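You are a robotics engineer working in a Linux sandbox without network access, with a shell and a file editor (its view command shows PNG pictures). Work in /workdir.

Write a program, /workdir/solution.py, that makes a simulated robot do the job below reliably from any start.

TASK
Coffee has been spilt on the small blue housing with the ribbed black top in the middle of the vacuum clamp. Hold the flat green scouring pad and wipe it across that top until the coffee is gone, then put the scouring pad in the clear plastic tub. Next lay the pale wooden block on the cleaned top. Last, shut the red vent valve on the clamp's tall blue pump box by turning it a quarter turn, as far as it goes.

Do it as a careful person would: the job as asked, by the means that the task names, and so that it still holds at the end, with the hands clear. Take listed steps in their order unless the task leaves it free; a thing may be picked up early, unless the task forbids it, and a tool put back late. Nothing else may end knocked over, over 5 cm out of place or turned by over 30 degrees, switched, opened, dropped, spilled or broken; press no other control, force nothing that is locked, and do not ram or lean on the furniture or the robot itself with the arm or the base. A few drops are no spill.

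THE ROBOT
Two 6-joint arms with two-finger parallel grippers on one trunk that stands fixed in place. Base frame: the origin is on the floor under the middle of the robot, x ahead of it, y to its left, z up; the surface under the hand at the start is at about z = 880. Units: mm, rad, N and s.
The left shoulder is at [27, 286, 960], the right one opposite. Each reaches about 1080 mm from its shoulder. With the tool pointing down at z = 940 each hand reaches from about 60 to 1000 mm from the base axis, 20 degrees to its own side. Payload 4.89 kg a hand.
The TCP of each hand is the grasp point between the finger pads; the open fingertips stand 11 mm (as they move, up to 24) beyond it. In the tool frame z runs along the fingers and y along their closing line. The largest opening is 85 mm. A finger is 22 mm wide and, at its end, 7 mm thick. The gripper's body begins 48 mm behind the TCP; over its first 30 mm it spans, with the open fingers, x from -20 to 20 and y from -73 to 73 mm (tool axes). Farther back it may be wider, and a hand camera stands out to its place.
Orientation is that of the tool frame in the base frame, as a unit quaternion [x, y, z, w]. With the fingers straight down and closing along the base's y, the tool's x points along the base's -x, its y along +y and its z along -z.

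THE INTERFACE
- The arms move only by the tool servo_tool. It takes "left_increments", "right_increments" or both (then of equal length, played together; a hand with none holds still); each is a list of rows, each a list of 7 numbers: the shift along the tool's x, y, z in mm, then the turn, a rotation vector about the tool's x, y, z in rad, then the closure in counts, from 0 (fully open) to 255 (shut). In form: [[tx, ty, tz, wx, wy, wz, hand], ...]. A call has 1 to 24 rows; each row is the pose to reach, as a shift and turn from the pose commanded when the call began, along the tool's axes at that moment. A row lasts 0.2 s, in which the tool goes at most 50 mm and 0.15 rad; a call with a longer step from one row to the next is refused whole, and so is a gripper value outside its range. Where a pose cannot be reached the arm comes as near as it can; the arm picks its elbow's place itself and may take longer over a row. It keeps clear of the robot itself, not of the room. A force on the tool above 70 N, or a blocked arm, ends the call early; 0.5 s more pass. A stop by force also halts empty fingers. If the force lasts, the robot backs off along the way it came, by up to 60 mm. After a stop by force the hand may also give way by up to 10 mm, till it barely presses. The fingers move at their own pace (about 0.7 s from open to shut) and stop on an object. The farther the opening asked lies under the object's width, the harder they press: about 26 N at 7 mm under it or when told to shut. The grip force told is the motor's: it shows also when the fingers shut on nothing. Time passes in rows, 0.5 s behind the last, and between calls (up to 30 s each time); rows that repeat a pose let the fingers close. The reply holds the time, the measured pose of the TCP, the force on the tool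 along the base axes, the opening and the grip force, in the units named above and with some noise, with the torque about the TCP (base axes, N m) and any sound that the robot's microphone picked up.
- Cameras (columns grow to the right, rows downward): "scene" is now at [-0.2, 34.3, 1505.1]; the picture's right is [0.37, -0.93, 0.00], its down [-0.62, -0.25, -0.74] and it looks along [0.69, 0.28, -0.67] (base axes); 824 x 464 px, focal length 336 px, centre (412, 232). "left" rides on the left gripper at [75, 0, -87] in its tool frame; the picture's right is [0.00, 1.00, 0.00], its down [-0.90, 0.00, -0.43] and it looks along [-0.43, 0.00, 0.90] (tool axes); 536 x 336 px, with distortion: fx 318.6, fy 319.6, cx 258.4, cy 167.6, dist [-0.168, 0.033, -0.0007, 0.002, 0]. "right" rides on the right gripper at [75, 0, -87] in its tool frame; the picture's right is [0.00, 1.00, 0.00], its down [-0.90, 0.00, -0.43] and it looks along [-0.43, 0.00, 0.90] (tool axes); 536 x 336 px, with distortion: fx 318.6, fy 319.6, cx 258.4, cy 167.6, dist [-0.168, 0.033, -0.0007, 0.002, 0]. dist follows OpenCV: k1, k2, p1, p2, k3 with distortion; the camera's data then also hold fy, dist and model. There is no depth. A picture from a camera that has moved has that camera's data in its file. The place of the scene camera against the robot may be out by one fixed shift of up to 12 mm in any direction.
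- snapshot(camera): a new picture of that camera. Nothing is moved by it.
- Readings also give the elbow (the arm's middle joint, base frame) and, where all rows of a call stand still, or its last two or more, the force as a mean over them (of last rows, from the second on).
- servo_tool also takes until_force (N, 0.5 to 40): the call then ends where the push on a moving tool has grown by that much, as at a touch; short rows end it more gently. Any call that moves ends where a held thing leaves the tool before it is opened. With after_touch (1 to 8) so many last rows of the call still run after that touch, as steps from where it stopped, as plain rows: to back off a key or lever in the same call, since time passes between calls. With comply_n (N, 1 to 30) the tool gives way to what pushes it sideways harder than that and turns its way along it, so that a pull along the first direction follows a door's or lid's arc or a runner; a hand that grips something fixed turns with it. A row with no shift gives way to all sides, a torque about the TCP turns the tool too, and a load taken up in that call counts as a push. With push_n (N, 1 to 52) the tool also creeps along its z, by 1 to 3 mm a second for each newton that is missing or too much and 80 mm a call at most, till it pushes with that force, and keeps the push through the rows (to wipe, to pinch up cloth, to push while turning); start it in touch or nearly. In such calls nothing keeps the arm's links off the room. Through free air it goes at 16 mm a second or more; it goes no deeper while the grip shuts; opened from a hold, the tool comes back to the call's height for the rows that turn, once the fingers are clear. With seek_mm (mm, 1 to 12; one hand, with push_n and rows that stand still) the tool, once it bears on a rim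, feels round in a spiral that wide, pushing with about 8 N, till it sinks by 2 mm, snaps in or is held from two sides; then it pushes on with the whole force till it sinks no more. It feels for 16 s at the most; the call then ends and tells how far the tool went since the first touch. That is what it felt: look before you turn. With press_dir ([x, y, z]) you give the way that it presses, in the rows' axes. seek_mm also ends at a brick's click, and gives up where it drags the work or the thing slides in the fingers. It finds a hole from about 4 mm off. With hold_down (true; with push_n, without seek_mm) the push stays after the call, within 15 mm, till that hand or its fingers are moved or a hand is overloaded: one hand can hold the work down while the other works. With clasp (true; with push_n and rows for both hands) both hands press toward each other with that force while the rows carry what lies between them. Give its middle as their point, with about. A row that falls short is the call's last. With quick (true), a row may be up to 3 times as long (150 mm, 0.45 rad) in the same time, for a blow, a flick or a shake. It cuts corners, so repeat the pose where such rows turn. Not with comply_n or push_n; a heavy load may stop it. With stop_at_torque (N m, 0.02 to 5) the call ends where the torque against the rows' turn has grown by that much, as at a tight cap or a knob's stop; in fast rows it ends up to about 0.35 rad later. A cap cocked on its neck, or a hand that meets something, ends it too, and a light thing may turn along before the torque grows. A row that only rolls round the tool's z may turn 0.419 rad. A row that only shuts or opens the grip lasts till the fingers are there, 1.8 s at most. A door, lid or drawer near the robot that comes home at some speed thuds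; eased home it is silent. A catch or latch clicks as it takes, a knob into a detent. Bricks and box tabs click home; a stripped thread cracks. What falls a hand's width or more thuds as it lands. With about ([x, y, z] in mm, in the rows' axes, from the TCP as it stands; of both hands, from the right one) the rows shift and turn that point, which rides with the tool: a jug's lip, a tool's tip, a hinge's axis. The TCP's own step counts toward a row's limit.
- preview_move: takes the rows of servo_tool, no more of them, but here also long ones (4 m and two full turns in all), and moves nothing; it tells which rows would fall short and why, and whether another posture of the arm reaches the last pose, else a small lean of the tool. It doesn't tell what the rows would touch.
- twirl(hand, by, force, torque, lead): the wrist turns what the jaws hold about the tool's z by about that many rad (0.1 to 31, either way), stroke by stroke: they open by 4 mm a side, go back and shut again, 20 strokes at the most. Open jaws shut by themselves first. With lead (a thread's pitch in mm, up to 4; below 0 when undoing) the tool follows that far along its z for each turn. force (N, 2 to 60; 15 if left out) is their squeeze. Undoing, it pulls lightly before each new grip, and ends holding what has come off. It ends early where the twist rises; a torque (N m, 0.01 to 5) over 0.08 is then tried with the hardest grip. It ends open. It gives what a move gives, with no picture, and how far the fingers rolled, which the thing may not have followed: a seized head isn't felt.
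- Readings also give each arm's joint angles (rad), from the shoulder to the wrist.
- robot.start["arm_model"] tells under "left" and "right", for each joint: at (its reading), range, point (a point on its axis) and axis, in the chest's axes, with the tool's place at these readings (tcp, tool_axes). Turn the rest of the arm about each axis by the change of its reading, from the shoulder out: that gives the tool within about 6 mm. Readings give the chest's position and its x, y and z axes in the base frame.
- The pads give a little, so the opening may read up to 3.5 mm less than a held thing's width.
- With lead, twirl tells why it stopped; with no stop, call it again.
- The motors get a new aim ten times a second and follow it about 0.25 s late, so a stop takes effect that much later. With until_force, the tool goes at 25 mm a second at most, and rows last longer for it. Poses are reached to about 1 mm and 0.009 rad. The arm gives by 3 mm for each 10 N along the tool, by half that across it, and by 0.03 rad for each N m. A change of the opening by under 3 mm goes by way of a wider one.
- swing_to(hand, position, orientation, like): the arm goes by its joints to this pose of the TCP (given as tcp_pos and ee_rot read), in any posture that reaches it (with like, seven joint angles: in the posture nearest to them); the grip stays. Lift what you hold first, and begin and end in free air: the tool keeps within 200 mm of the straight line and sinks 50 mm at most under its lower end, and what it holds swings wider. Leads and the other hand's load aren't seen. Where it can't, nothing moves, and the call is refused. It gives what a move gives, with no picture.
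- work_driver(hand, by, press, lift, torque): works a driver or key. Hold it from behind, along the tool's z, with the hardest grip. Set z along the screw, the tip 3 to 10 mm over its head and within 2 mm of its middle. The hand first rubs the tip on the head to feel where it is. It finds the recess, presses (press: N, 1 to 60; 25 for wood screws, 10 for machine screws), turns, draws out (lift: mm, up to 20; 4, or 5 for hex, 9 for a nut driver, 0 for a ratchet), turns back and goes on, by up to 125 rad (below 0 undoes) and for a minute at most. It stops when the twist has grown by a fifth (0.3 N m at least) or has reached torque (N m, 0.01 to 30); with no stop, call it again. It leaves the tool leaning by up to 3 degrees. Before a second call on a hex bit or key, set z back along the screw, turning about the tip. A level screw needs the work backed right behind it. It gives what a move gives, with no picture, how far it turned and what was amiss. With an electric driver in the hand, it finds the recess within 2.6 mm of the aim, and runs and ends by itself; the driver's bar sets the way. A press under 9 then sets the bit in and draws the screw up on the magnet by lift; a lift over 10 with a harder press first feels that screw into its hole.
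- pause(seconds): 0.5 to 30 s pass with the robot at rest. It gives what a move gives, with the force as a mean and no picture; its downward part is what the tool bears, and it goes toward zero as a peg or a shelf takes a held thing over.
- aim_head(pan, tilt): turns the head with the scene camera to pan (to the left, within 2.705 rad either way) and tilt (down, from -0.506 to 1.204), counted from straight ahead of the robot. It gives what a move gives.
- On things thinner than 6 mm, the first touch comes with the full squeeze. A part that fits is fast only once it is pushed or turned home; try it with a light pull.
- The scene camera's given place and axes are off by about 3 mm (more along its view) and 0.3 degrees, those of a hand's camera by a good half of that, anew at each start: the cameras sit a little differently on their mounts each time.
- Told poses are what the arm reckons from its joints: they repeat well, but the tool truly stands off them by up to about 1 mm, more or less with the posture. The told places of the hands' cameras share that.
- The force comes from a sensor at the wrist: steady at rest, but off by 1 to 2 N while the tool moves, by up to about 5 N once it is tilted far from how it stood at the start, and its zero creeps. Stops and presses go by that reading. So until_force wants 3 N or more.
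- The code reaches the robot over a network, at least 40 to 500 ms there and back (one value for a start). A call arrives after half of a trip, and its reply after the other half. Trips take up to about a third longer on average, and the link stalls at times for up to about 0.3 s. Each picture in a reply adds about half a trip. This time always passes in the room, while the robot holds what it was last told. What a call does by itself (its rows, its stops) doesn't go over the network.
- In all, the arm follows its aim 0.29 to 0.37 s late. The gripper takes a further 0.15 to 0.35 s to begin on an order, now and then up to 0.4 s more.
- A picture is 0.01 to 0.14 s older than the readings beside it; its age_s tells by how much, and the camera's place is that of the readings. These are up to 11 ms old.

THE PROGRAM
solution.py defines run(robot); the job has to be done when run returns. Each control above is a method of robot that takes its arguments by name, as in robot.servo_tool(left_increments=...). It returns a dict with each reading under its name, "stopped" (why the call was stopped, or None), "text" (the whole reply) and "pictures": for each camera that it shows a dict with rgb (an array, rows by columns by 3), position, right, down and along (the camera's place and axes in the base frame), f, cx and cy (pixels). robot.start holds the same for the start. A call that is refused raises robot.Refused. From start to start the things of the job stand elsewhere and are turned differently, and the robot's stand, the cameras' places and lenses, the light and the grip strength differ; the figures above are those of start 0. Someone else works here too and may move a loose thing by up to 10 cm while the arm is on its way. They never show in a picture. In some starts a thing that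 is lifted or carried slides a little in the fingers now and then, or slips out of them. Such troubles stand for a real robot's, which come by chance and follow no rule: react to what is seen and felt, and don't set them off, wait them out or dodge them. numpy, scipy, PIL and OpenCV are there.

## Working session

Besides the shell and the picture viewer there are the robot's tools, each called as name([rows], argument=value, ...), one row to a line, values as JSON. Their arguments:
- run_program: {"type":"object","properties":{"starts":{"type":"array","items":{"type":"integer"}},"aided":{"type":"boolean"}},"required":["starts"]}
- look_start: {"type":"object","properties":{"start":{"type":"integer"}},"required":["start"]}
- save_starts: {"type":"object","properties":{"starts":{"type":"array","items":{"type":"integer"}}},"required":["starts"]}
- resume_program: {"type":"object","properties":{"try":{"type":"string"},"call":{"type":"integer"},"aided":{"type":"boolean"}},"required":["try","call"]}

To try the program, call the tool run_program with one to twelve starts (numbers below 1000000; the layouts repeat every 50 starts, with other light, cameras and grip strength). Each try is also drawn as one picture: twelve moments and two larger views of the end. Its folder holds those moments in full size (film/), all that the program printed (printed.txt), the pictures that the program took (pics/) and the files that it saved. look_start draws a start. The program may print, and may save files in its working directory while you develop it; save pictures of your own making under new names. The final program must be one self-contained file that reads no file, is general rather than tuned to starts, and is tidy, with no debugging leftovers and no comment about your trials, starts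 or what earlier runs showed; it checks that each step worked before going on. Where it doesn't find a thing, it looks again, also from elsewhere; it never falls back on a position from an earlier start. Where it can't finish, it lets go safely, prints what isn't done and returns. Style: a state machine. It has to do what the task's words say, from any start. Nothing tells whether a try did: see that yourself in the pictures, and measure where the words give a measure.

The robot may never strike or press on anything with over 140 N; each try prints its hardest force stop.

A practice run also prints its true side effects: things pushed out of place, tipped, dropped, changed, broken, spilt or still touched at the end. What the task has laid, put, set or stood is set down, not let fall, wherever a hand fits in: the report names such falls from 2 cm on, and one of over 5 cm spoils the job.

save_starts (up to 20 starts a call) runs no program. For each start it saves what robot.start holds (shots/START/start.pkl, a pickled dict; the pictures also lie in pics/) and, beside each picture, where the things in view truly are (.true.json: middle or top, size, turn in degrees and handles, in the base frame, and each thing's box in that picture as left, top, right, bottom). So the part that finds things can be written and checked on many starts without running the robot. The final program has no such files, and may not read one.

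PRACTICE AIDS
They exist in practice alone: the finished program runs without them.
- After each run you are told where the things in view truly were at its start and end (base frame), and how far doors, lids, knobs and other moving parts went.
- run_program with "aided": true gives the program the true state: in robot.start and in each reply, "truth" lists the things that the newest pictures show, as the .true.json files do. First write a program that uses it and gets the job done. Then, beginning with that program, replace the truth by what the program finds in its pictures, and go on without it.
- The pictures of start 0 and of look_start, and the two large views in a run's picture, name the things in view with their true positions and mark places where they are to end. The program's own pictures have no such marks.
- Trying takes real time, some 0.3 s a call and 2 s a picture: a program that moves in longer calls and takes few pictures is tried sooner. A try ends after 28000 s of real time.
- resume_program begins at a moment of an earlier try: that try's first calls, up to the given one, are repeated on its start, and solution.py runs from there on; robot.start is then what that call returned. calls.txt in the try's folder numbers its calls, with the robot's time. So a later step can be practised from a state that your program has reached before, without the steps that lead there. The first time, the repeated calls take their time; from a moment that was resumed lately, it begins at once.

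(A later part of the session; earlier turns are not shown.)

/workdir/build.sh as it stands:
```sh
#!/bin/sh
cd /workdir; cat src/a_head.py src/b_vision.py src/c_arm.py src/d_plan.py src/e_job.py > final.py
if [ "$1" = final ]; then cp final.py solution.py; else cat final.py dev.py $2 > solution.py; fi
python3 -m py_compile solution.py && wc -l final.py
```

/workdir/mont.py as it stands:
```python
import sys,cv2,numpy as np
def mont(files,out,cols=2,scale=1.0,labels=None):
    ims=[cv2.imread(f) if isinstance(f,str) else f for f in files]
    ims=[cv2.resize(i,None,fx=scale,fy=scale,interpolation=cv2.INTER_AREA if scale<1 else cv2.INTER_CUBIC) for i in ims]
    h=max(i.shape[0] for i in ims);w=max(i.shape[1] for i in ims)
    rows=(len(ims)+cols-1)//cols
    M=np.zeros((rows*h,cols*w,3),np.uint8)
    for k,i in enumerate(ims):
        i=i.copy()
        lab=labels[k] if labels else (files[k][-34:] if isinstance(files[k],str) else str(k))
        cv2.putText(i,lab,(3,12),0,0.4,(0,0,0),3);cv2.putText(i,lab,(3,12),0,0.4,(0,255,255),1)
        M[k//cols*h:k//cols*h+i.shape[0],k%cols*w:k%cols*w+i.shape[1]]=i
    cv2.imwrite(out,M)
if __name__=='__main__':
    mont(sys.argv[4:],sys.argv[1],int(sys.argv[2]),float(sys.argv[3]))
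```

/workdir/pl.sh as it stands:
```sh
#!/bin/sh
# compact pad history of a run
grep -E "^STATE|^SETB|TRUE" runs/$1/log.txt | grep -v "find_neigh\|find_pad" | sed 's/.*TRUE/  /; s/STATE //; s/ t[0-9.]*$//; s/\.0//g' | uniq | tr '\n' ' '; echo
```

View /workdir/runs/047_start213/film.png

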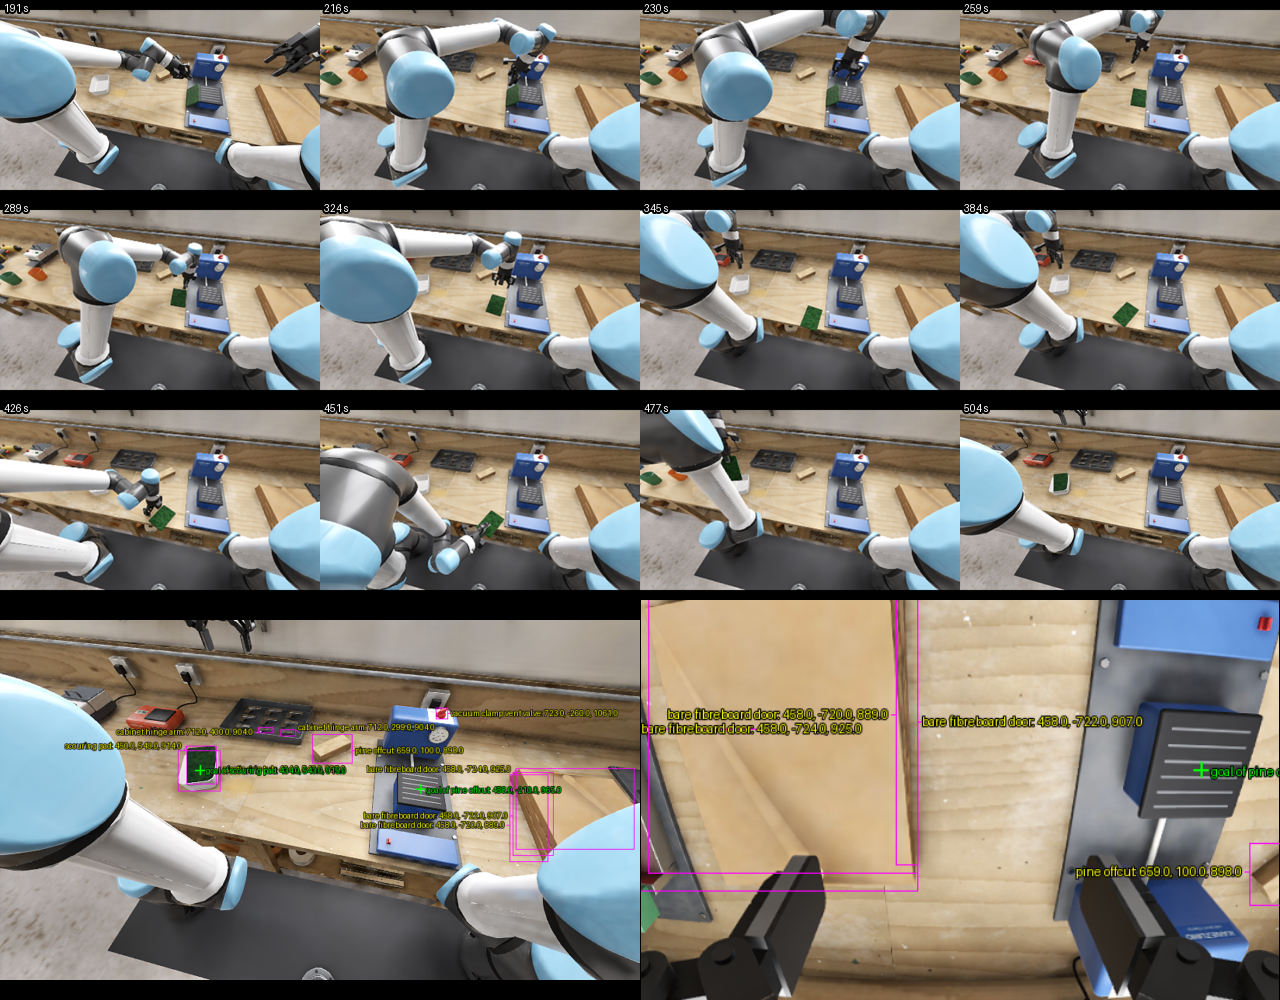

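resume_program(try="044_start213", call=134, aided=true)

```text
start 213: the program ran to its end; ended at 607 s after 137 calls; force stops 0; side effects: none; picture: runs/048_start213/film.png
truly, at the start (base frame, mm): scouring pad middle [353.0, 120.0, 885.0], turned -28.0 degrees; plastic drip tub middle [434.0, 543.0, 905.0], turned 22.0 degrees; pine offcut middle [659.0, 100.0, 898.0], turned -45.0 degrees; vacuum clamp pod top [458.0, -210.0, 965.0], turned -90.0 degrees; vacuum clamp vent valve middle [723.0, -260.0, 1061.0], turned to 90.0 degrees (shut 0.0, open 90.0); vacuum clamp switch middle [283.0, -130.0, 916.0], slid to 0.0 (shut 0.0, open 14.0)
truly, at the end (base frame, mm): scouring pad middle [430.0, 544.0, 907.0], turned -158.0 degrees; plastic drip tub middle [433.0, 544.0, 905.0], turned 22.0 degrees; pine offcut middle [659.0, 100.0, 898.0], turned -45.0 degrees; vacuum clamp pod top [458.0, -210.0, 965.0], turned -90.0 degrees; vacuum clamp vent valve middle [723.0, -260.0, 1061.0], turned to 90.0 degrees (shut 0.0, open 90.0); bare fibreboard door middle [458.0, -724.0, 925.0], turned -88.0 degrees; bare fibreboard door middle [458.0, -722.0, 907.0], turned -89.0 degrees; cabinet hinge arm middle [712.0, 299.0, 904.0], turned to -0.0 degrees (shut 0.0, open 100.0); bare fibreboard door middle [458.0, -720.0, 889.0], turned -90.0 degrees; cabinet hinge arm middle [712.0, 400.0, 904.0], turned to -0.0 degrees (shut 0.0, open 100.0)
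truly, parts that move: vacuum clamp vent valve turns from 0 (shut) to 90 (open) degrees: 90 at the start, 90 to 90 on the way, 90 at the end; vacuum clamp switch slides from 0 (shut) to 14 (open) mm: 0 at the start, 0 to 0 on the way, 0 at the end; cabinet hinge arm turns from 0 (shut) to 100 (open) degrees: -0 at the start, -0 to -0 on the way, -0 at the end; cabinet hinge arm turns from 0 (shut) to 100 (open) degrees: -0 at the start, -0 to -0 on the way, -0 at the end; cabinet hinge arm turns from 0 (shut) to 100 (open) degrees: -0 at the start, -0 to -0 on the way, -0 at the end; cabinet hinge arm turns from 0 (shut) to 100 (open) degrees: -0 at the start, -0 to -0 on the way, -0 at the end; cabinet hinge arm turns from 0 (shut) to 100 (open) degrees: -0 at the start, -0 to -0 on the way, -0 at the end; cabinet hinge arm turns from 0 (shut) to 100 (open) degrees: -0 at the start, -0 to -0 on the way, -0 at the end
Not done: laying the block on the top, shutting the vent valve
```

```bash
cd /workdir; ./ss.sh 048; ./pl.sh 048_start213; cp -r src src_v8; ./build.sh dev; cat ss.sh
```

```text
048_start213: nb find_pad nudge_pad drag_pad find_pad nudge_pad drag_pad N S nudge_pad nb S nudge_pad nb S nudge_pad nb S S T TUB clear_hands 
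   [428, -90, 895] y-179 nudge_pad #13 drag_pad #13    [429, -63, 892] y-179 nudge_pad #22 drag_pad #22    [429, -39, 890] y-180 nudge_pad #30    [428, -29, 885] y179 slide_pad #48 nudge_pad #48    [365, -17, 885] y171 slide_pad #63 nudge_pad #63    [285, -5, 885] y171 slide_pad #77 nudge_pad #77    [308, 42, 885] y148 slide_pad #91    [346, 102, 885] y148 slide_pad #101    [241, 166, 885] y148 take_pad #114 stow_pad #124 check_tub #133    [430, 544, 907] y-158 clear_hands #136 
1654 final.py
#!/bin/sh
# states only
for d in runs/$1_*; do echo "$(basename $d): $(grep -E '^STATE|^SETBACK|pad_lies_at False|PREVIEW|Error' $d/log.txt | sed -E 's/^STATE ([a-z_]+).*/\1/; s/^SETBACK (.*)/[[\1]]/; s/.*PREVIEW.*/(prev)/; s/ +pad_lies_at False/(moved)/' | tr '\n' ' ' | sed -E 's/survey map_bench //; s/find_pad slide_pad/S/g; s/find_pad take_pad/T/g; s/wipe check_top/W/g; s/stow_pad check_tub/TUB/g; s/find_block take_block lay_block/B/g; s/turn_valve check_valve/V/g; s/find_neighbours/nb/g; s/find_pad nudge_pad nb/N/g; s/Dropped it slipped out of the (left|right) hand/SLIP/g')"; done
```

run_program(starts=[222,223,224,225,226,227,228,229,230,231,232,233])

```text
start 222: the program ran to its end; ended at 334 s after 144 calls; force stops 0; side effects: none; picture: runs/049_start222/film.png
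truly, at the start (base frame, mm): scouring pad middle [439.0, 262.0, 885.0], turned 104.0 degrees; plastic drip tub middle [322.0, 463.0, 905.0], turned 45.0 degrees; pine offcut middle [689.0, 137.0, 898.0], turned -111.0 degrees; vacuum clamp pod top [458.0, -160.0, 965.0], turned -90.0 degrees; vacuum clamp vent valve middle [723.0, -210.0, 1061.0], turned to 90.0 degrees (shut 0.0, open 90.0); vacuum clamp switch middle [283.0, -80.0, 916.0], slid to 0.0 (shut 0.0, open 14.0)
truly, at the end (base frame, mm): scouring pad middle [317.0, 465.0, 907.0], turned -134.0 degrees; plastic drip tub middle [318.0, 467.0, 905.0], turned 46.0 degrees; pine offcut middle [459.0, -160.0, 983.0], turned 0.0 degrees; vacuum clamp pod top [458.0, -160.0, 965.0], turned -90.0 degrees; vacuum clamp vent valve middle [723.0, -210.0, 1061.0], turned to 0.1 degrees (shut 0.0, open 90.0); bare fibreboard door middle [458.0, -674.0, 925.0], turned -88.0 degrees; bare fibreboard door middle [458.0, -672.0, 907.0], turned -89.0 degrees; bare fibreboard door middle [458.0, -670.0, 889.0], turned -90.0 degrees; cabinet hinge arm middle [711.0, 350.0, 904.0], turned to -0.0 degrees (shut 0.0, open 100.0)
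truly, parts that move: vacuum clamp vent valve turns from 0 (shut) to 90 (open) degrees: 90 at the start, -0 to 90 on the way, 0.1 at the end; vacuum clamp switch slides from 0 (shut) to 14 (open) mm: 0 at the start, 0 to 0 on the way, 0 at the end; cabinet hinge arm turns from 0 (shut) to 100 (open) degrees: -0 at the start, -0 to -0 on the way, -0 at the end; cabinet hinge arm turns from 0 (shut) to 100 (open) degrees: -0 at the start, -0 to -0 on the way, -0 at the end; cabinet hinge arm turns from 0 (shut) to 100 (open) degrees: -0 at the start, -0 to -0 on the way, -0 at the end; cabinet hinge arm turns from 0 (shut) to 100 (open) degrees: -0 at the start, -0 to -0 on the way, -0 at the end; cabinet hinge arm turns from 0 (shut) to 100 (open) degrees: -0 at the start, -0 to -0 on the way, -0 at the end; cabinet hinge arm turns from 0 (shut) to 100 (open) degrees: -0 at the start, -0 to -0 on the way, -0 at the end
The job is done.

start 223: the program ran to its end; ended at 404 s after 210 calls; force stops 0; side effects: none; picture: runs/049_start223/film.png
truly, at the start (base frame, mm): scouring pad middle [347.0, 408.0, 885.0], turned 96.0 degrees; plastic drip tub middle [545.0, 523.0, 905.0], turned 2.0 degrees; pine offcut middle [412.0, 181.0, 898.0], turned 77.0 degrees; vacuum clamp pod top [458.0, -210.0, 965.0], turned -90.0 degrees; vacuum clamp vent valve middle [723.0, -260.0, 1061.0], turned to 90.0 degrees (shut 0.0, open 90.0); vacuum clamp switch middle [283.0, -130.0, 916.0], slid to 0.0 (shut 0.0, open 14.0)
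truly, at the end (base frame, mm): scouring pad middle [554.0, 524.0, 912.0], turned 178.0 degrees; plastic drip tub middle [545.0, 527.0, 905.0], turned 1.0 degrees; pine offcut middle [457.0, -210.0, 983.0], turned 0.0 degrees; vacuum clamp pod top [458.0, -210.0, 965.0], turned -90.0 degrees; vacuum clamp vent valve middle [723.0, -260.0, 1061.0], turned to -0.0 degrees (shut 0.0, open 90.0); bare fibreboard door middle [458.0, -724.0, 925.0], turned -88.0 degrees; bare fibreboard door middle [458.0, -722.0, 907.0], turned -89.0 degrees; cabinet hinge arm middle [711.0, 300.0, 904.0], turned to -0.0 degrees (shut 0.0, open 100.0); cabinet hinge arm middle [712.0, 400.0, 904.0], turned to -0.0 degrees (shut 0.0, open 100.0); bare fibreboard door middle [458.0, -720.0, 889.0], turned -90.0 degrees
truly, parts that move: vacuum clamp vent valve turns from 0 (shut) to 90 (open) degrees: 90 at the start, -0 to 90 on the way, -0 at the end; vacuum clamp switch slides from 0 (shut) to 14 (open) mm: 0 at the start, 0 to 0 on the way, 0 at the end; cabinet hinge arm turns from 0 (shut) to 100 (open) degrees: -0 at the start, -0 to -0 on the way, -0 at the end; cabinet hinge arm turns from 0 (shut) to 100 (open) degrees: -0 at the start, -0 to -0 on the way, -0 at the end; cabinet hinge arm turns from 0 (shut) to 100 (open) degrees: -0 at the start, -0 to -0 on the way, -0 at the end; cabinet hinge arm turns from 0 (shut) to 100 (open) degrees: -0 at the start, -0 to -0 on the way, -0 at the end; cabinet hinge arm turns from 0 (shut) to 100 (open) degrees: -0 at the start, -0 to -0 on the way, -0 at the end; cabinet hinge arm turns from 0 (shut) to 100 (open) degrees: -0 at the start, -0 to -0 on the way, -0 at the end
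The job is done.

start 224: the program ran to its end; ended at 330 s after 167 calls; force stops 0; side effects: none; picture: runs/049_start224/film.png
truly, at the start (base frame, mm): scouring pad middle [337.0, 377.0, 885.0], turned -71.0 degrees; plastic drip tub middle [517.0, 648.0, 905.0], turned -64.0 degrees; pine offcut middle [626.0, 146.0, 898.0], turned -154.0 degrees; vacuum clamp pod top [458.0, -160.0, 965.0], turned -90.0 degrees; vacuum clamp vent valve middle [723.0, -210.0, 1061.0], turned to 90.0 degrees (shut 0.0, open 90.0); vacuum clamp switch middle [283.0, -80.0, 916.0], slid to 0.0 (shut 0.0, open 14.0)
truly, at the end (base frame, mm): scouring pad middle [513.0, 657.0, 912.0], turned -60.0 degrees; plastic drip tub middle [520.0, 650.0, 905.0], turned -63.0 degrees; pine offcut middle [458.0, -160.0, 983.0], turned -180.0 degrees; vacuum clamp pod top [458.0, -160.0, 965.0], turned -90.0 degrees; vacuum clamp vent valve middle [723.0, -210.0, 1061.0], turned to -0.0 degrees (shut 0.0, open 90.0); bare fibreboard door middle [458.0, -674.0, 925.0], turned -88.0 degrees; bare fibreboard door middle [458.0, -672.0, 907.0], turned -89.0 degrees; bare fibreboard door middle [458.0, -670.0, 889.0], turned -90.0 degrees; cabinet hinge arm middle [712.0, 349.0, 904.0], turned to -0.0 degrees (shut 0.0, open 100.0)
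truly, parts that move: vacuum clamp vent valve turns from 0 (shut) to 90 (open) degrees: 90 at the start, -0 to 90 on the way, -0 at the end; vacuum clamp switch slides from 0 (shut) to 14 (open) mm: 0 at the start, 0 to 0 on the way, 0 at the end; cabinet hinge arm turns from 0 (shut) to 100 (open) degrees: -0 at the start, -0 to -0 on the way, -0 at the end; cabinet hinge arm turns from 0 (shut) to 100 (open) degrees: -0 at the start, -0 to -0 on the way, -0 at the end; cabinet hinge arm turns from 0 (shut) to 100 (open) degrees: -0 at the start, -0 to -0 on the way, -0 at the end; cabinet hinge arm turns from 0 (shut) to 100 (open) degrees: -0 at the start, -0 to -0 on the way, -0 at the end; cabinet hinge arm turns from 0 (shut) to 100 (open) degrees: -0 at the start, -0 to -0 on the way, -0 at the end; cabinet hinge arm turns from 0 (shut) to 100 (open) degrees: -0 at the start, -0 to -0 on the way, -0 at the end
lay_block: it slipped out of the left hand
The job is done.

start 225: the program ran to its end; ended at 278 s after 132 calls; force stops 0; side effects: none; picture: runs/049_start225/film.png
truly, at the start (base frame, mm): scouring pad middle [418.0, 172.0, 885.0], turned 54.0 degrees; plastic drip tub middle [487.0, 457.0, 905.0], turned -173.0 degrees; pine offcut middle [619.0, 212.0, 898.0], turned -48.0 degrees; vacuum clamp pod top [558.0, -210.0, 965.0], turned -90.0 degrees; vacuum clamp vent valve middle [823.0, -260.0, 1061.0], turned to 90.0 degrees (shut 0.0, open 90.0); vacuum clamp switch middle [383.0, -130.0, 916.0], slid to 0.0 (shut 0.0, open 14.0)
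truly, at the end (base frame, mm): scouring pad middle [506.0, 459.0, 914.0], turned -173.0 degrees; plastic drip tub middle [485.0, 457.0, 905.0], turned -173.0 degrees; pine offcut middle [558.0, -209.0, 983.0], turned 0.0 degrees; vacuum clamp pod top [558.0, -210.0, 965.0], turned -90.0 degrees; vacuum clamp vent valve middle [823.0, -260.0, 1061.0], turned to -0.0 degrees (shut 0.0, open 90.0); bare fibreboard door middle [558.0, -724.0, 925.0], turned -88.0 degrees
truly, parts that move: vacuum clamp vent valve turns from 0 (shut) to 90 (open) degrees: 90 at the start, 0 to 90 on the way, -0 at the end; vacuum clamp switch slides from 0 (shut) to 14 (open) mm: 0 at the start, 0 to 0 on the way, 0 at the end; cabinet hinge arm turns from 0 (shut) to 100 (open) degrees: -0 at the start, -0 to -0 on the way, -0 at the end; cabinet hinge arm turns from 0 (shut) to 100 (open) degrees: -0 at the start, -0 to -0 on the way, -0 at the end; cabinet hinge arm turns from 0 (shut) to 100 (open) degrees: -0 at the start, -0 to -0 on the way, -0 at the end; cabinet hinge arm turns from 0 (shut) to 100 (open) degrees: -0 at the start, -0 to -0 on the way, -0 at the end; cabinet hinge arm turns from 0 (shut) to 100 (open) degrees: -0 at the start, -0 to -0 on the way, -0 at the end; cabinet hinge arm turns from 0 (shut) to 100 (open) degrees: -0 at the start, -0 to -0 on the way, -0 at the end
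The job is done.

start 226: the program ran to its end; ended at 326 s after 149 calls; force stops 0; side effects: none; picture: runs/049_start226/film.png
truly, at the start (base frame, mm): scouring pad middle [340.0, 439.0, 885.0], turned -82.0 degrees; plastic drip tub middle [531.0, 674.0, 905.0], turned -157.0 degrees; pine offcut middle [584.0, 276.0, 898.0], turned 81.0 degrees; vacuum clamp pod top [508.0, -160.0, 965.0], turned -90.0 degrees; vacuum clamp vent valve middle [773.0, -210.0, 1061.0], turned to 90.0 degrees (shut 0.0, open 90.0); vacuum clamp switch middle [333.0, -80.0, 916.0], slid to 0.0 (shut 0.0, open 14.0)
truly, at the end (base frame, mm): scouring pad middle [537.0, 678.0, 912.0], turned 18.0 degrees; plastic drip tub middle [529.0, 679.0, 905.0], turned -159.0 degrees; pine offcut middle [507.0, -160.0, 983.0], turned 179.0 degrees; vacuum clamp pod top [508.0, -160.0, 965.0], turned -90.0 degrees; vacuum clamp vent valve middle [773.0, -210.0, 1061.0], turned to -0.0 degrees (shut 0.0, open 90.0); bare fibreboard door middle [508.0, -674.0, 925.0], turned -88.0 degrees; bare fibreboard door middle [508.0, -672.0, 907.0], turned -89.0 degrees; bare fibreboard door middle [508.0, -670.0, 889.0], turned -90.0 degrees
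truly, parts that move: vacuum clamp vent valve turns from 0 (shut) to 90 (open) degrees: 90 at the start, -0 to 90 on the way, -0 at the end; vacuum clamp switch slides from 0 (shut) to 14 (open) mm: 0 at the start, 0 to 0 on the way, 0 at the end; cabinet hinge arm turns from 0 (shut) to 100 (open) degrees: -0 at the start, -0 to -0 on the way, -0 at the end; cabinet hinge arm turns from 0 (shut) to 100 (open) degrees: -0 at the start, -0 to -0 on the way, -0 at the end; cabinet hinge arm turns from 0 (shut) to 100 (open) degrees: -0 at the start, -0 to -0 on the way, -0 at the end; cabinet hinge arm turns from 0 (shut) to 100 (open) degrees: -0 at the start, -0 to -0 on the way, -0 at the end; cabinet hinge arm turns from 0 (shut) to 100 (open) degrees: -0 at the start, -0 to -0 on the way, -0 at the end; cabinet hinge arm turns from 0 (shut) to 100 (open) degrees: -0 at the start, -0 to -0 on the way, -0 at the end
The job is done.

start 227: the program ran to its end; ended at 334 s after 142 calls; force stops 0; side effects: none; picture: runs/049_start227/film.png
truly, at the start (base frame, mm): scouring pad middle [619.0, 58.0, 885.0], turned 85.0 degrees; plastic drip tub middle [472.0, 461.0, 905.0], turned 137.0 degrees; pine offcut middle [811.0, 50.0, 898.0], turned 145.0 degrees; vacuum clamp pod top [558.0, -160.0, 965.0], turned -90.0 degrees; vacuum clamp vent valve middle [823.0, -210.0, 1061.0], turned to 90.0 degrees (shut 0.0, open 90.0); vacuum clamp switch middle [383.0, -80.0, 916.0], slid to 0.0 (shut 0.0, open 14.0)
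truly, at the end (base frame, mm): scouring pad middle [483.0, 452.0, 913.0], turned 137.0 degrees; plastic drip tub middle [470.0, 463.0, 905.0], turned 137.0 degrees; pine offcut middle [556.0, -161.0, 983.0], turned -180.0 degrees; vacuum clamp pod top [558.0, -160.0, 965.0], turned -90.0 degrees; vacuum clamp vent valve middle [823.0, -210.0, 1061.0], turned to 0.0 degrees (shut 0.0, open 90.0); bare fibreboard door middle [558.0, -674.0, 925.0], turned -88.0 degrees; bare fibreboard door middle [558.0, -672.0, 907.0], turned -89.0 degrees
truly, parts that move: vacuum clamp vent valve turns from 0 (shut) to 90 (open) degrees: 90 at the start, -0 to 90 on the way, 0 at the end; vacuum clamp switch slides from 0 (shut) to 14 (open) mm: 0 at the start, 0 to 0 on the way, 0 at the end; cabinet hinge arm turns from 0 (shut) to 100 (open) degrees: -0 at the start, -0 to -0 on the way, -0 at the end; cabinet hinge arm turns from 0 (shut) to 100 (open) degrees: -0 at the start, -0 to -0 on the way, -0 at the end; cabinet hinge arm turns from 0 (shut) to 100 (open) degrees: -0 at the start, -0 to -0 on the way, -0 at the end; cabinet hinge arm turns from 0 (shut) to 100 (open) degrees: -0 at the start, -0 to -0 on the way, -0 at the end; cabinet hinge arm turns from 0 (shut) to 100 (open) degrees: -0 at the start, -0 to -0 on the way, -0 at the end; cabinet hinge arm turns from 0 (shut) to 100 (open) degrees: -0 at the start, -0 to -0 on the way, -0 at the end
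The job is done.

start 228: the program ran to its end; ended at 302 s after 132 calls; force stops 0; side effects: none; picture: runs/049_start228/film.png
truly, at the start (base frame, mm): scouring pad middle [339.0, 202.0, 885.0], turned 136.0 degrees; plastic drip tub middle [546.0, 336.0, 905.0], turned 30.0 degrees; pine offcut middle [444.0, 56.0, 898.0], turned 172.0 degrees; vacuum clamp pod top [458.0, -160.0, 965.0], turned -90.0 degrees; vacuum clamp vent valve middle [723.0, -210.0, 1061.0], turned to 90.0 degrees (shut 0.0, open 90.0); vacuum clamp switch middle [283.0, -80.0, 916.0], slid to 0.0 (shut 0.0, open 14.0)
truly, at the end (base frame, mm): scouring pad middle [552.0, 341.0, 912.0], turned -155.0 degrees; plastic drip tub middle [544.0, 340.0, 905.0], turned 28.0 degrees; pine offcut middle [459.0, -160.0, 983.0], turned -180.0 degrees; vacuum clamp pod top [458.0, -160.0, 965.0], turned -90.0 degrees; vacuum clamp vent valve middle [723.0, -210.0, 1061.0], turned to -0.0 degrees (shut 0.0, open 90.0); bare fibreboard door middle [458.0, -674.0, 925.0], turned -88.0 degrees; bare fibreboard door middle [458.0, -672.0, 907.0], turned -89.0 degrees; bare fibreboard door middle [458.0, -670.0, 889.0], turned -90.0 degrees; cabinet hinge arm middle [712.0, 349.0, 904.0], turned to -0.0 degrees (shut 0.0, open 100.0)
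truly, parts that move: vacuum clamp vent valve turns from 0 (shut) to 90 (open) degrees: 90 at the start, -0 to 90 on the way, -0 at the end; vacuum clamp switch slides from 0 (shut) to 14 (open) mm: 0 at the start, 0 to 0 on the way, 0 at the end; cabinet hinge arm turns from 0 (shut) to 100 (open) degrees: -0 at the start, -0 to -0 on the way, -0 at the end; cabinet hinge arm turns from 0 (shut) to 100 (open) degrees: -0 at the start, -0 to -0 on the way, -0 at the end; cabinet hinge arm turns from 0 (shut) to 100 (open) degrees: -0 at the start, -0 to -0 on the way, -0 at the end; cabinet hinge arm turns from 0 (shut) to 100 (open) degrees: -0 at the start, -0 to -0 on the way, -0 at the end; cabinet hinge arm turns from 0 (shut) to 100 (open) degrees: -0 at the start, -0 to -0 on the way, -0 at the end; cabinet hinge arm turns from 0 (shut) to 100 (open) degrees: -0 at the start, -0 to -0 on the way, -0 at the end
The job is done.

start 229: the program ran to its end; ended at 292 s after 133 calls; force stops 0; side effects: none; picture: runs/049_start229/film.png
truly, at the start (base frame, mm): scouring pad middle [345.0, 12.0, 885.0], turned 178.0 degrees; plastic drip tub middle [507.0, 506.0, 905.0], turned -90.0 degrees; pine offcut middle [826.0, 116.0, 898.0], turned -174.0 degrees; vacuum clamp pod top [508.0, -260.0, 965.0], turned -90.0 degrees; vacuum clamp vent valve middle [773.0, -310.0, 1061.0], turned to 90.0 degrees (shut 0.0, open 90.0); vacuum clamp switch middle [333.0, -180.0, 916.0], slid to 0.0 (shut 0.0, open 14.0)
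truly, at the end (base frame, mm): scouring pad middle [508.0, 489.0, 914.0], turned -90.0 degrees; plastic drip tub middle [507.0, 508.0, 905.0], turned -90.0 degrees; pine offcut middle [506.0, -259.0, 983.0], turned -180.0 degrees; vacuum clamp pod top [508.0, -260.0, 965.0], turned -90.0 degrees; vacuum clamp vent valve middle [773.0, -310.0, 1061.0], turned to 0.1 degrees (shut 0.0, open 90.0)
truly, parts that move: vacuum clamp vent valve turns from 0 (shut) to 90 (open) degrees: 90 at the start, -0 to 90 on the way, 0.1 at the end; vacuum clamp switch slides from 0 (shut) to 14 (open) mm: 0 at the start, 0 to 0 on the way, 0 at the end; cabinet hinge arm turns from 0 (shut) to 100 (open) degrees: -0 at the start, -0 to -0 on the way, -0 at the end; cabinet hinge arm turns from 0 (shut) to 100 (open) degrees: -0 at the start, -0 to -0 on the way, -0 at the end; cabinet hinge arm turns from 0 (shut) to 100 (open) degrees: -0 at the start, -0 to -0 on the way, -0 at the end; cabinet hinge arm turns from 0 (shut) to 100 (open) degrees: -0 at the start, -0 to -0 on the way, -0 at the end; cabinet hinge arm turns from 0 (shut) to 100 (open) degrees: -0 at the start, -0 to -0 on the way, -0 at the end; cabinet hinge arm turns from 0 (shut) to 100 (open) degrees: -0 at the start, -0 to -0 on the way, -0 at the end
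The job is done.

start 230: the program ran to its end; ended at 315 s after 146 calls; force stops 0; side effects: none; picture: runs/049_start230/film.png
truly, at the start (base frame, mm): scouring pad middle [402.0, 273.0, 885.0], turned -4.0 degrees; plastic drip tub middle [539.0, 550.0, 905.0], turned -28.0 degrees; pine offcut middle [589.0, 271.0, 898.0], turned -72.0 degrees; vacuum clamp pod top [458.0, -210.0, 965.0], turned -90.0 degrees; vacuum clamp vent valve middle [723.0, -260.0, 1061.0], turned to 90.0 degrees (shut 0.0, open 90.0); vacuum clamp switch middle [283.0, -130.0, 916.0], slid to 0.0 (shut 0.0, open 14.0)
truly, at the end (base frame, mm): scouring pad middle [554.0, 542.0, 913.0], turned 152.0 degrees; plastic drip tub middle [539.0, 550.0, 905.0], turned -28.0 degrees; pine offcut middle [460.0, -211.0, 983.0], turned 180.0 degrees; vacuum clamp pod top [458.0, -210.0, 965.0], turned -90.0 degrees; vacuum clamp vent valve middle [723.0, -260.0, 1061.0], turned to -0.0 degrees (shut 0.0, open 90.0); bare fibreboard door middle [458.0, -724.0, 925.0], turned -88.0 degrees; bare fibreboard door middle [458.0, -722.0, 907.0], turned -89.0 degrees; cabinet hinge arm middle [712.0, 299.0, 904.0], turned to -0.0 degrees (shut 0.0, open 100.0); bare fibreboard door middle [458.0, -720.0, 889.0], turned -90.0 degrees; cabinet hinge arm middle [712.0, 400.0, 904.0], turned to -0.0 degrees (shut 0.0, open 100.0)
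truly, parts that move: vacuum clamp vent valve turns from 0 (shut) to 90 (open) degrees: 90 at the start, -0 to 90 on the way, -0 at the end; vacuum clamp switch slides from 0 (shut) to 14 (open) mm: 0 at the start, 0 to 0 on the way, 0 at the end; cabinet hinge arm turns from 0 (shut) to 100 (open) degrees: -0 at the start, -0 to -0 on the way, -0 at the end; cabinet hinge arm turns from 0 (shut) to 100 (open) degrees: -0 at the start, -0 to -0 on the way, -0 at the end; cabinet hinge arm turns from 0 (shut) to 100 (open) degrees: -0 at the start, -0 to -0 on the way, -0 at the end; cabinet hinge arm turns from 0 (shut) to 100 (open) degrees: -0 at the start, -0 to -0 on the way, -0 at the end; cabinet hinge arm turns from 0 (shut) to 100 (open) degrees: -0 at the start, -0 to -0 on the way, -0 at the end; cabinet hinge arm turns from 0 (shut) to 100 (open) degrees: -0 at the start, -0 to -0 on the way, -0 at the end
The job is done.

start 231: the program ran to its end; ended at 301 s after 135 calls; force stops 0; side effects: none; picture: runs/049_start231/film.png
truly, at the start (base frame, mm): scouring pad middle [446.0, 203.0, 885.0], turned 64.0 degrees; plastic drip tub middle [534.0, 545.0, 905.0], turned 83.0 degrees; pine offcut middle [813.0, 116.0, 898.0], turned -7.0 degrees; vacuum clamp pod top [508.0, -260.0, 965.0], turned -90.0 degrees; vacuum clamp vent valve middle [773.0, -310.0, 1061.0], turned to 90.0 degrees (shut 0.0, open 90.0); vacuum clamp switch middle [333.0, -180.0, 916.0], slid to 0.0 (shut 0.0, open 14.0)
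truly, at the end (base frame, mm): scouring pad middle [534.0, 530.0, 913.0], turned 84.0 degrees; plastic drip tub middle [535.0, 546.0, 905.0], turned 83.0 degrees; pine offcut middle [508.0, -260.0, 983.0], turned 0.0 degrees; vacuum clamp pod top [508.0, -260.0, 965.0], turned -90.0 degrees; vacuum clamp vent valve middle [773.0, -310.0, 1061.0], turned to -0.0 degrees (shut 0.0, open 90.0)
truly, parts that move: vacuum clamp vent valve turns from 0 (shut) to 90 (open) degrees: 90 at the start, 0 to 90 on the way, -0 at the end; vacuum clamp switch slides from 0 (shut) to 14 (open) mm: 0 at the start, 0 to 0 on the way, 0 at the end; cabinet hinge arm turns from 0 (shut) to 100 (open) degrees: -0 at the start, -0 to -0 on the way, -0 at the end; cabinet hinge arm turns from 0 (shut) to 100 (open) degrees: -0 at the start, -0 to -0 on the way, -0 at the end; cabinet hinge arm turns from 0 (shut) to 100 (open) degrees: -0 at the start, -0 to -0 on the way, -0 at the end; cabinet hinge arm turns from 0 (shut) to 100 (open) degrees: -0 at the start, -0 to -0 on the way, -0 at the end; cabinet hinge arm turns from 0 (shut) to 100 (open) degrees: -0 at the start, -0 to -0 on the way, -0 at the end; cabinet hinge arm turns from 0 (shut) to 100 (open) degrees: -0 at the start, -0 to -0 on the way, -0 at the end
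The job is done.

start 232: the program ran to its end; ended at 357 s after 155 calls; force stops 0; side effects: none; picture: runs/049_start232/film.png
truly, at the start (base frame, mm): scouring pad middle [342.0, -1.0, 885.0], turned 51.0 degrees; plastic drip tub middle [561.0, 164.0, 905.0], turned -159.0 degrees; pine offcut middle [722.0, 14.0, 898.0], turned -97.0 degrees; vacuum clamp pod top [508.0, -260.0, 965.0], turned -90.0 degrees; vacuum clamp vent valve middle [773.0, -310.0, 1061.0], turned to 90.0 degrees (shut 0.0, open 90.0); vacuum clamp switch middle [333.0, -180.0, 916.0], slid to 0.0 (shut 0.0, open 14.0)
truly, at the end (base frame, mm): scouring pad middle [570.0, 169.0, 912.0], turned -164.0 degrees; plastic drip tub middle [559.0, 169.0, 905.0], turned -161.0 degrees; pine offcut middle [508.0, -260.0, 983.0], turned -180.0 degrees; vacuum clamp pod top [508.0, -260.0, 965.0], turned -90.0 degrees; vacuum clamp vent valve middle [773.0, -310.0, 1061.0], turned to -0.0 degrees (shut 0.0, open 90.0)
truly, parts that move: vacuum clamp vent valve turns from 0 (shut) to 90 (open) degrees: 90 at the start, -0 to 90 on the way, -0 at the end; vacuum clamp switch slides from 0 (shut) to 14 (open) mm: 0 at the start, 0 to 0 on the way, 0 at the end; cabinet hinge arm turns from 0 (shut) to 100 (open) degrees: -0 at the start, -0 to -0 on the way, -0 at the end; cabinet hinge arm turns from 0 (shut) to 100 (open) degrees: -0 at the start, -0 to -0 on the way, -0 at the end; cabinet hinge arm turns from 0 (shut) to 100 (open) degrees: -0 at the start, -0 to -0 on the way, -0 at the end; cabinet hinge arm turns from 0 (shut) to 100 (open) degrees: -0 at the start, -0 to -0 on the way, -0 at the end; cabinet hinge arm turns from 0 (shut) to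 100 (open) degrees: -0 at the start, -0 to -0 on the way, -0 at the end; cabinet hinge arm turns from 0 (shut) to 100 (open) degrees: -0 at the start, -0 to -0 on the way, -0 at the end
The job is done.

start 233: the program ran to its end; ended at 268 s after 133 calls; force stops 0; side effects: none; picture: runs/049_start233/film.png
truly, at the start (base frame, mm): scouring pad middle [435.0, 53.0, 885.0], turned 48.0 degrees; plastic drip tub middle [427.0, 256.0, 905.0], turned -175.0 degrees; pine offcut middle [783.0, 23.0, 898.0], turned -59.0 degrees; vacuum clamp pod top [558.0, -260.0, 965.0], turned -90.0 degrees; vacuum clamp vent valve middle [823.0, -310.0, 1061.0], turned to 90.0 degrees (shut 0.0, open 90.0); vacuum clamp switch middle [383.0, -180.0, 916.0], slid to 0.0 (shut 0.0, open 14.0)
truly, at the end (base frame, mm): scouring pad middle [436.0, 257.0, 912.0], turned -179.0 degrees; plastic drip tub middle [427.0, 260.0, 905.0], turned -176.0 degrees; pine offcut middle [559.0, -258.0, 983.0], turned 0.0 degrees; vacuum clamp pod top [558.0, -260.0, 965.0], turned -90.0 degrees; vacuum clamp vent valve middle [823.0, -310.0, 1061.0], turned to -0.0 degrees (shut 0.0, open 90.0)
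truly, parts that move: vacuum clamp vent valve turns from 0 (shut) to 90 (open) degrees: 90 at the start, -0 to 90 on the way, -0 at the end; vacuum clamp switch slides from 0 (shut) to 14 (open) mm: 0 at the start, 0 to 0 on the way, 0 at the end; cabinet hinge arm turns from 0 (shut) to 100 (open) degrees: -0 at the start, -0 to -0 on the way, -0 at the end; cabinet hinge arm turns from 0 (shut) to 100 (open) degrees: -0 at the start, -0 to -0 on the way, -0 at the end; cabinet hinge arm turns from 0 (shut) to 100 (open) degrees: -0 at the start, -0 to -0 on the way, -0 at the end; cabinet hinge arm turns from 0 (shut) to 100 (open) degrees: -0 at the start, -0 to -0 on the way, -0 at the end; cabinet hinge arm turns from 0 (shut) to 100 (open) degrees: -0 at the start, -0 to -0 on the way, -0 at the end; cabinet hinge arm turns from 0 (shut) to 100 (open) degrees: -0 at the start, -0 to -0 on the way, -0 at the end
The job is done.
```

```bash
cd /workdir; ./ss.sh 049; python3 cof.py 5 2.2 049; cat cof.py
```

```text
049_start222: S S T W TUB B check_block V clear_hands 
049_start223: S S S S S S S S S T W TUB B check_block V clear_hands 
049_start224: S S T W TUB find_block take_block B [[SLIP]] B check_block V clear_hands 
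049_start225: S T W TUB B check_block V clear_hands 
049_start226: S S T W TUB B check_block V clear_hands 
049_start227: S T W TUB B check_block V clear_hands 
049_start228: S T W TUB B check_block V clear_hands 
049_start229: S T W TUB B check_block V clear_hands 
049_start230: S S T W TUB B check_block V clear_hands 
049_start231: S T W TUB B check_block V clear_hands 
049_start232: S (moved) (moved) S S T W TUB B check_block V clear_hands 
049_start233: S T W TUB B check_block V clear_hands 
import sys,glob,json,cv2,numpy as np
from mont import mont
def station_pics(d):
    fs=[]
    for f in sorted(glob.glob(d+'/pics/*_right.json')):
        c=json.load(open(f))
        if 'along' in c and c['along'][1]>0.6: fs.append(f.replace('.json','.png'))
    return fs
if __name__=='__main__':
    ims=[];labs=[]
    for d in sorted(sum((glob.glob(f'runs/{n}*') for n in sys.argv[3:]),[])):
        fs=station_pics(d)
        ims.append(np.clip(cv2.imread(fs[-1])[72:198,190:332]*1.6,0,255).astype(np.uint8)); labs.append(d.split('start')[1]+f' n{len(fs)}')
    mont(ims,'pics/m.png',int(sys.argv[1]),float(sys.argv[2]),labs)
```

View /workdir/pics/m.png

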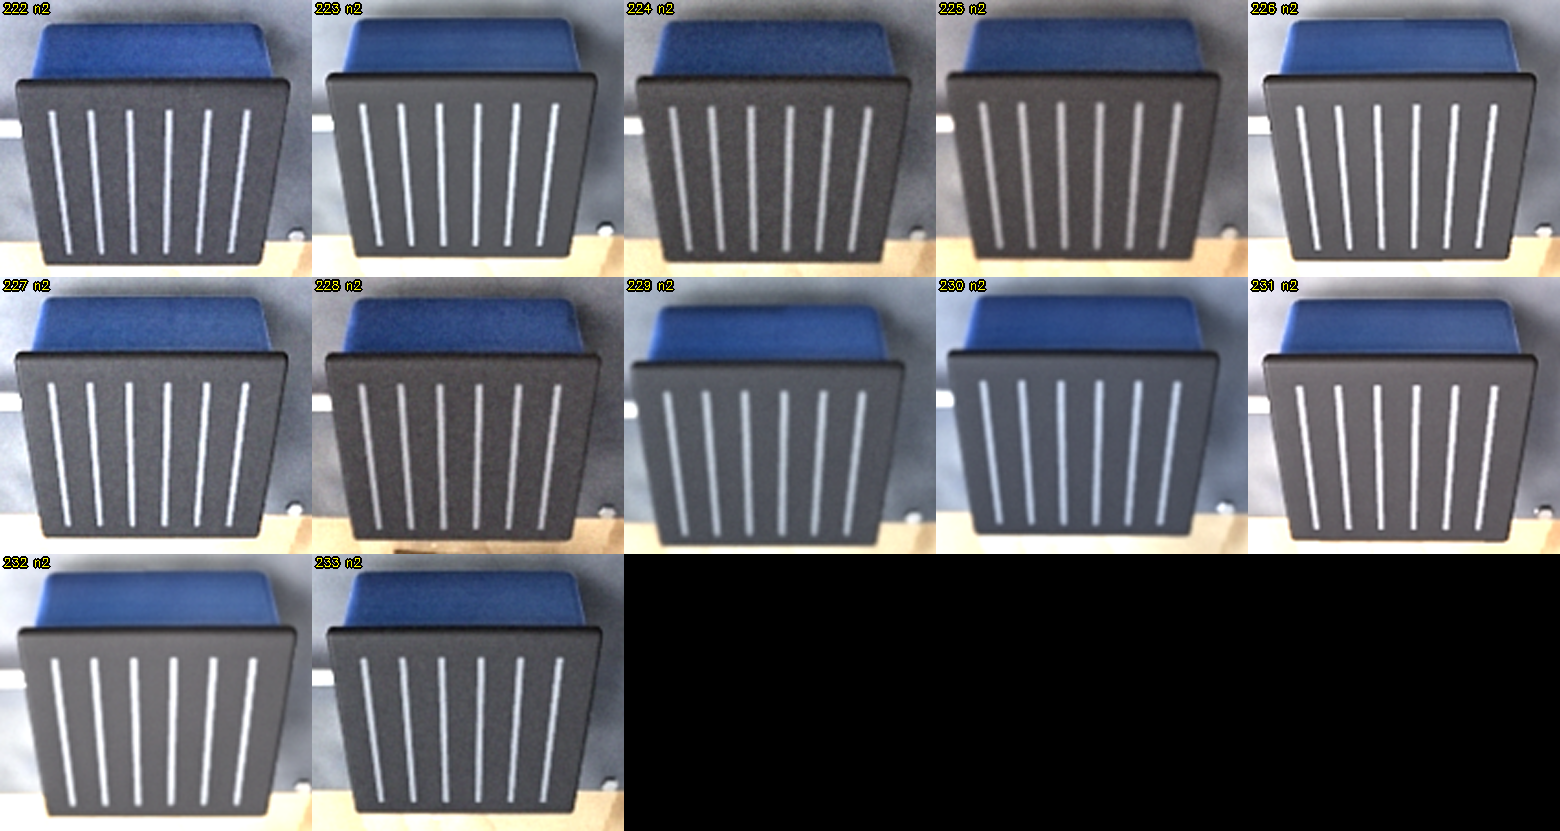

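```bash
cd /workdir; cat lg.sh; grep -vE 'snap|servo' runs/049_start223/log.txt | cut -c1-150 | sed -n 1,110p
```

```text
#!/bin/sh
# compact log
grep -vE "^   #|snap" runs/$1/log.txt | sed -E 's/ +/ /g' | cut -c1-${2:-130} | tr '\n' '|' | sed 's/|STATE/\n/g'; echo
STATE survey #0 t0.0
   #1 t3.7 r n15  [379.2, -519.9, 1280.5] F [0.4, 0.0, 0.4] w 85.3  
   #2 t5.4 l n5  [499.6, 330.3, 1289.9] F [-0.1, -0.9, 0.0] w 85.3  
  locate ribbed top (455.2,-210.4,965.0) 0.2 q0.80 
  locate tub (532.8,513.5,930.0) 1.9 q1.00 
  locate block (405.1,175.5,916.0) 77.1 q0.81 
   #6 t10.9 r n15  [478.7, -172.1, 1157.8] F [0.1, 0.0, 0.8] w 85.3  
  locate ribbed top (458.2,-211.8,965.0) 0.0 q1.00 
   #9 t16.1 r n21  [473.4, -253.4, 1155.5] F [-0.4, 0.9, 0.4] w 85.3  
  locate ribbed top (456.4,-209.5,965.0) -0.0 q1.00 
STATE map_bench #10 t16.1
   #11 t19.5 r n13  [379.7, -519.7, 1280.1] F [0.0, 0.5, 0.1] w 85.3  
   #13 t23.5 l n16  [533.9, 557.1, 1064.5] F [0.2, 0.0, 0.1] w 85.3  
  locate tub (546.6,523.0,930.0) 1.4 q1.00 
   #16 t29.3 l n24  [566.0, 503.4, 1063.9] F [-0.1, 0.5, 0.3] w 85.3  
   #17 t31.4 l n7  [565.2, 482.3, 1064.1] F [-0.3, 0.8, 0.2] w 85.3  
  locate tub (544.5,524.5,930.0) 1.4 q1.00 
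   #20 t35.9 l n18  [298.2, 107.3, 1056.0] F [-0.2, 1.1, 0.4] w 85.3  
  bench_edge 228.31076768949254
   #23 t38.0 l n6  [427.1, 136.8, 1050.7] F [-0.5, 0.3, 0.1] w 85.3  
  locate block (413.2,181.8,916.0) 76.4 q1.00 
STATE find_pad #24 t38.0
   #26 t40.7 l n9  [376.0, 374.8, 1022.4] F [-0.2, -0.4, 0.4] w 85.3  
  loose_pad (347.6,409.0,887.5) 95.7 tilt 0 ctr [348. 409. 883.] TRUE 
STATE slide_pad #27 t40.7
  plan_push face -174 d50 shift 60.0
   #29 t46.8 l n7  [416.7, 415.9, 984.0] F [0.2, -0.2, -0.6] w 78.5  
   #30 t51.1 l n18 {'until_force': 5.0} [417.3, 416.2, 895.5] F [0.7, 0.6, 0.1] w 78.5  
  locate tub None  
  locate block (405.1,175.7,916.0) 77.1 q0.81 
  pad_lies_at True
   #33 t55.0 l n15 {'until_force': 15} [347.0, 409.7, 897.6] F [0.8, 0.6, -0.7] w 78.5  
   #34 t55.9 l n1  [351.3, 410.4, 897.8] F [0.0, 0.4, 0.0] w 78.5  
STATE find_pad #34 t55.9
   #36 t58.1 l n7  [331.4, 403.2, 1023.2] F [0.6, 0.2, -0.6] w 85.3  
  loose_pad (287.5,403.3,887.9) 95.5 tilt 0 ctr [288. 403. 883.] TRUE 
STATE slide_pad #37 t58.1
  plan_push face -84 d75 shift 140.0
   #39 t66.0 l n16  [278.0, 497.8, 983.8] F [0.7, 0.2, -0.7] w 68.3  
   #40 t70.1 l n17 {'until_force': 5.0} [278.2, 497.8, 899.3] F [0.6, 0.2, 0.2] w 68.3  
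  locate tub (532.9,513.7,930.0) 1.8 q1.00 
  locate block (405.1,175.6,916.0) 77.2 q0.83 
  pad_lies_at True
   #43 t75.5 l n22 {'until_force': 15} [288.6, 393.1, 900.1] F [-0.3, 0.2, 0.1] w 68.3  
  locate tub (533.2,513.9,930.0) 1.4 q0.90 
  locate block None  
  pad_lies_at True
   #46 t78.3 l n9 {'until_force': 15} [293.3, 348.4, 901.9] F [0.4, 0.7, -0.4] w 68.3  
   #47 t79.2 l n1  [292.3, 352.3, 902.0] F [0.7, 0.5, -0.5] w 68.3  
STATE find_pad #47 t79.2
   #49 t81.7 l n9  [324.5, 302.1, 1022.2] F [1.2, 0.2, -1.5] w 85.3  
  loose_pad (301.7,263.5,888.0) 95.5 tilt 0 ctr [302. 264. 884.] TRUE 
STATE slide_pad #50 t81.7
  plan_push face -174 d50 shift 10.0
   #52 t88.5 l n10  [367.1, 270.0, 984.8] F [0.0, 0.4, -1.0] w 78.5  
   #53 t92.8 l n18 {'until_force': 5.0} [366.8, 269.8, 895.6] F [-0.1, 0.2, 0.6] w 78.5  
  locate tub None  
  locate block None  
  pad_lies_at True
   #56 t94.6 l n4 {'until_force': 15} [351.3, 268.2, 897.5] F [0.8, -0.3, -1.0] w 78.5  
   #57 t95.5 l n1  [354.9, 269.3, 897.6] F [0.2, 0.5, 0.0] w 78.5  
STATE find_pad #57 t95.5
   #59 t97.5 l n6  [335.1, 261.4, 1022.8] F [0.6, 0.2, -0.3] w 85.3  
  loose_pad (291.0,262.7,887.9) 94.9 tilt 0 ctr [291. 263. 883.] TRUE 
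STATE slide_pad #60 t97.5
  plan_push face -85 d75 shift 30.0
   #62 t105.3 l n16  [283.3, 356.9, 983.9] F [0.1, -0.5, 0.6] w 68.3  
   #63 t109.4 l n17 {'until_force': 5.0} [282.9, 357.8, 899.8] F [-0.2, -0.1, 0.5] w 68.3  
  locate tub None  
  locate block None  
  pad_lies_at True
   #66 t112.2 l n9 {'until_force': 15} [286.4, 317.6, 901.7] F [0.2, 0.0, 0.1] w 68.3  
   #67 t113.1 l n1  [285.5, 321.5, 901.6] F [0.5, 0.1, -0.7] w 68.3  
STATE find_pad #67 t113.1
   #69 t115.7 l n9  [317.3, 271.4, 1023.0] F [0.5, -0.3, -0.6] w 85.3  
  loose_pad (294.1,232.5,888.3) 95.1 tilt 0 ctr [294. 233. 884.] TRUE 
STATE slide_pad #70 t115.7
  plan_push face -175 d50 shift 15.0
   #72 t122.5 l n10  [358.4, 238.1, 983.6] F [0.2, 0.5, -0.5] w 78.5  
   #73 t126.8 l n18 {'until_force': 5.0} [359.7, 238.9, 895.8] F [0.3, 0.6, 0.3] w 78.5  
  locate tub None  
  locate block None  
  pad_lies_at True
   #76 t128.8 l n5 {'until_force': 15} [338.6, 236.3, 898.8] F [0.4, 0.3, -0.3] w 78.5  
   #77 t129.6 l n1  [342.4, 237.3, 898.6] F [-0.1, 0.1, -0.1] w 78.5  
STATE find_pad #77 t129.6
   #79 t131.6 l n6  [322.7, 231.5, 1023.1] F [-0.3, -0.2, 0.0] w 85.3  
  loose_pad (279.0,231.1,887.8) 94.9 tilt 1 ctr [279. 231. 883.] TRUE 
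STATE slide_pad #80 t131.6
  plan_push face -85 d75 shift 30.0
   #82 t139.6 l n16  [271.3, 325.3, 984.1] F [0.3, 0.0, 0.1] w 68.3  
   #83 t143.9 l n18 {'until_force': 5.0} [270.4, 325.8, 899.2] F [0.2, -0.4, -0.2] w 68.3  
  locate tub None  
  locate block None  
  pad_lies_at True
   #86 t146.7 l n9 {'until_force': 15} [274.0, 285.5, 901.1] F [0.4, 0.5, 0.2] w 68.3  
   #87 t147.5 l n1  [274.1, 290.1, 901.0] F [-0.1, 0.3, -0.5] w 68.3  
STATE find_pad #87 t147.5
   #89 t151.1 l n14  [320.4, 221.9, 1022.4] F [1.2, 0.1, -1.0] w 85.3  
  loose_pad (281.1,200.5,888.0) 94.6 tilt 0 ctr [281. 201. 883.] TRUE 
STATE slide_pad #90 t151.1
  plan_push face -175 d50 shift 20.0
   #92 t157.1 l n6  [348.3, 206.6, 985.1] F [0.4, -0.1, -0.3] w 78.5  
   #93 t161.4 l n18 {'until_force': 5.0} [349.3, 206.0, 895.0] F [0.0, 0.4, -0.1] w 78.5  
  locate tub None  
  locate block None  
  pad_lies_at True
   #96 t163.6 l n6 {'until_force': 15} [321.3, 204.1, 898.3] F [0.5, 0.4, -0.5] w 78.5  
   #97 t164.5 l n1  [325.2, 204.3, 898.4] F [0.1, 0.1, 0.3] w 78.5  
STATE find_pad #97 t164.5
```

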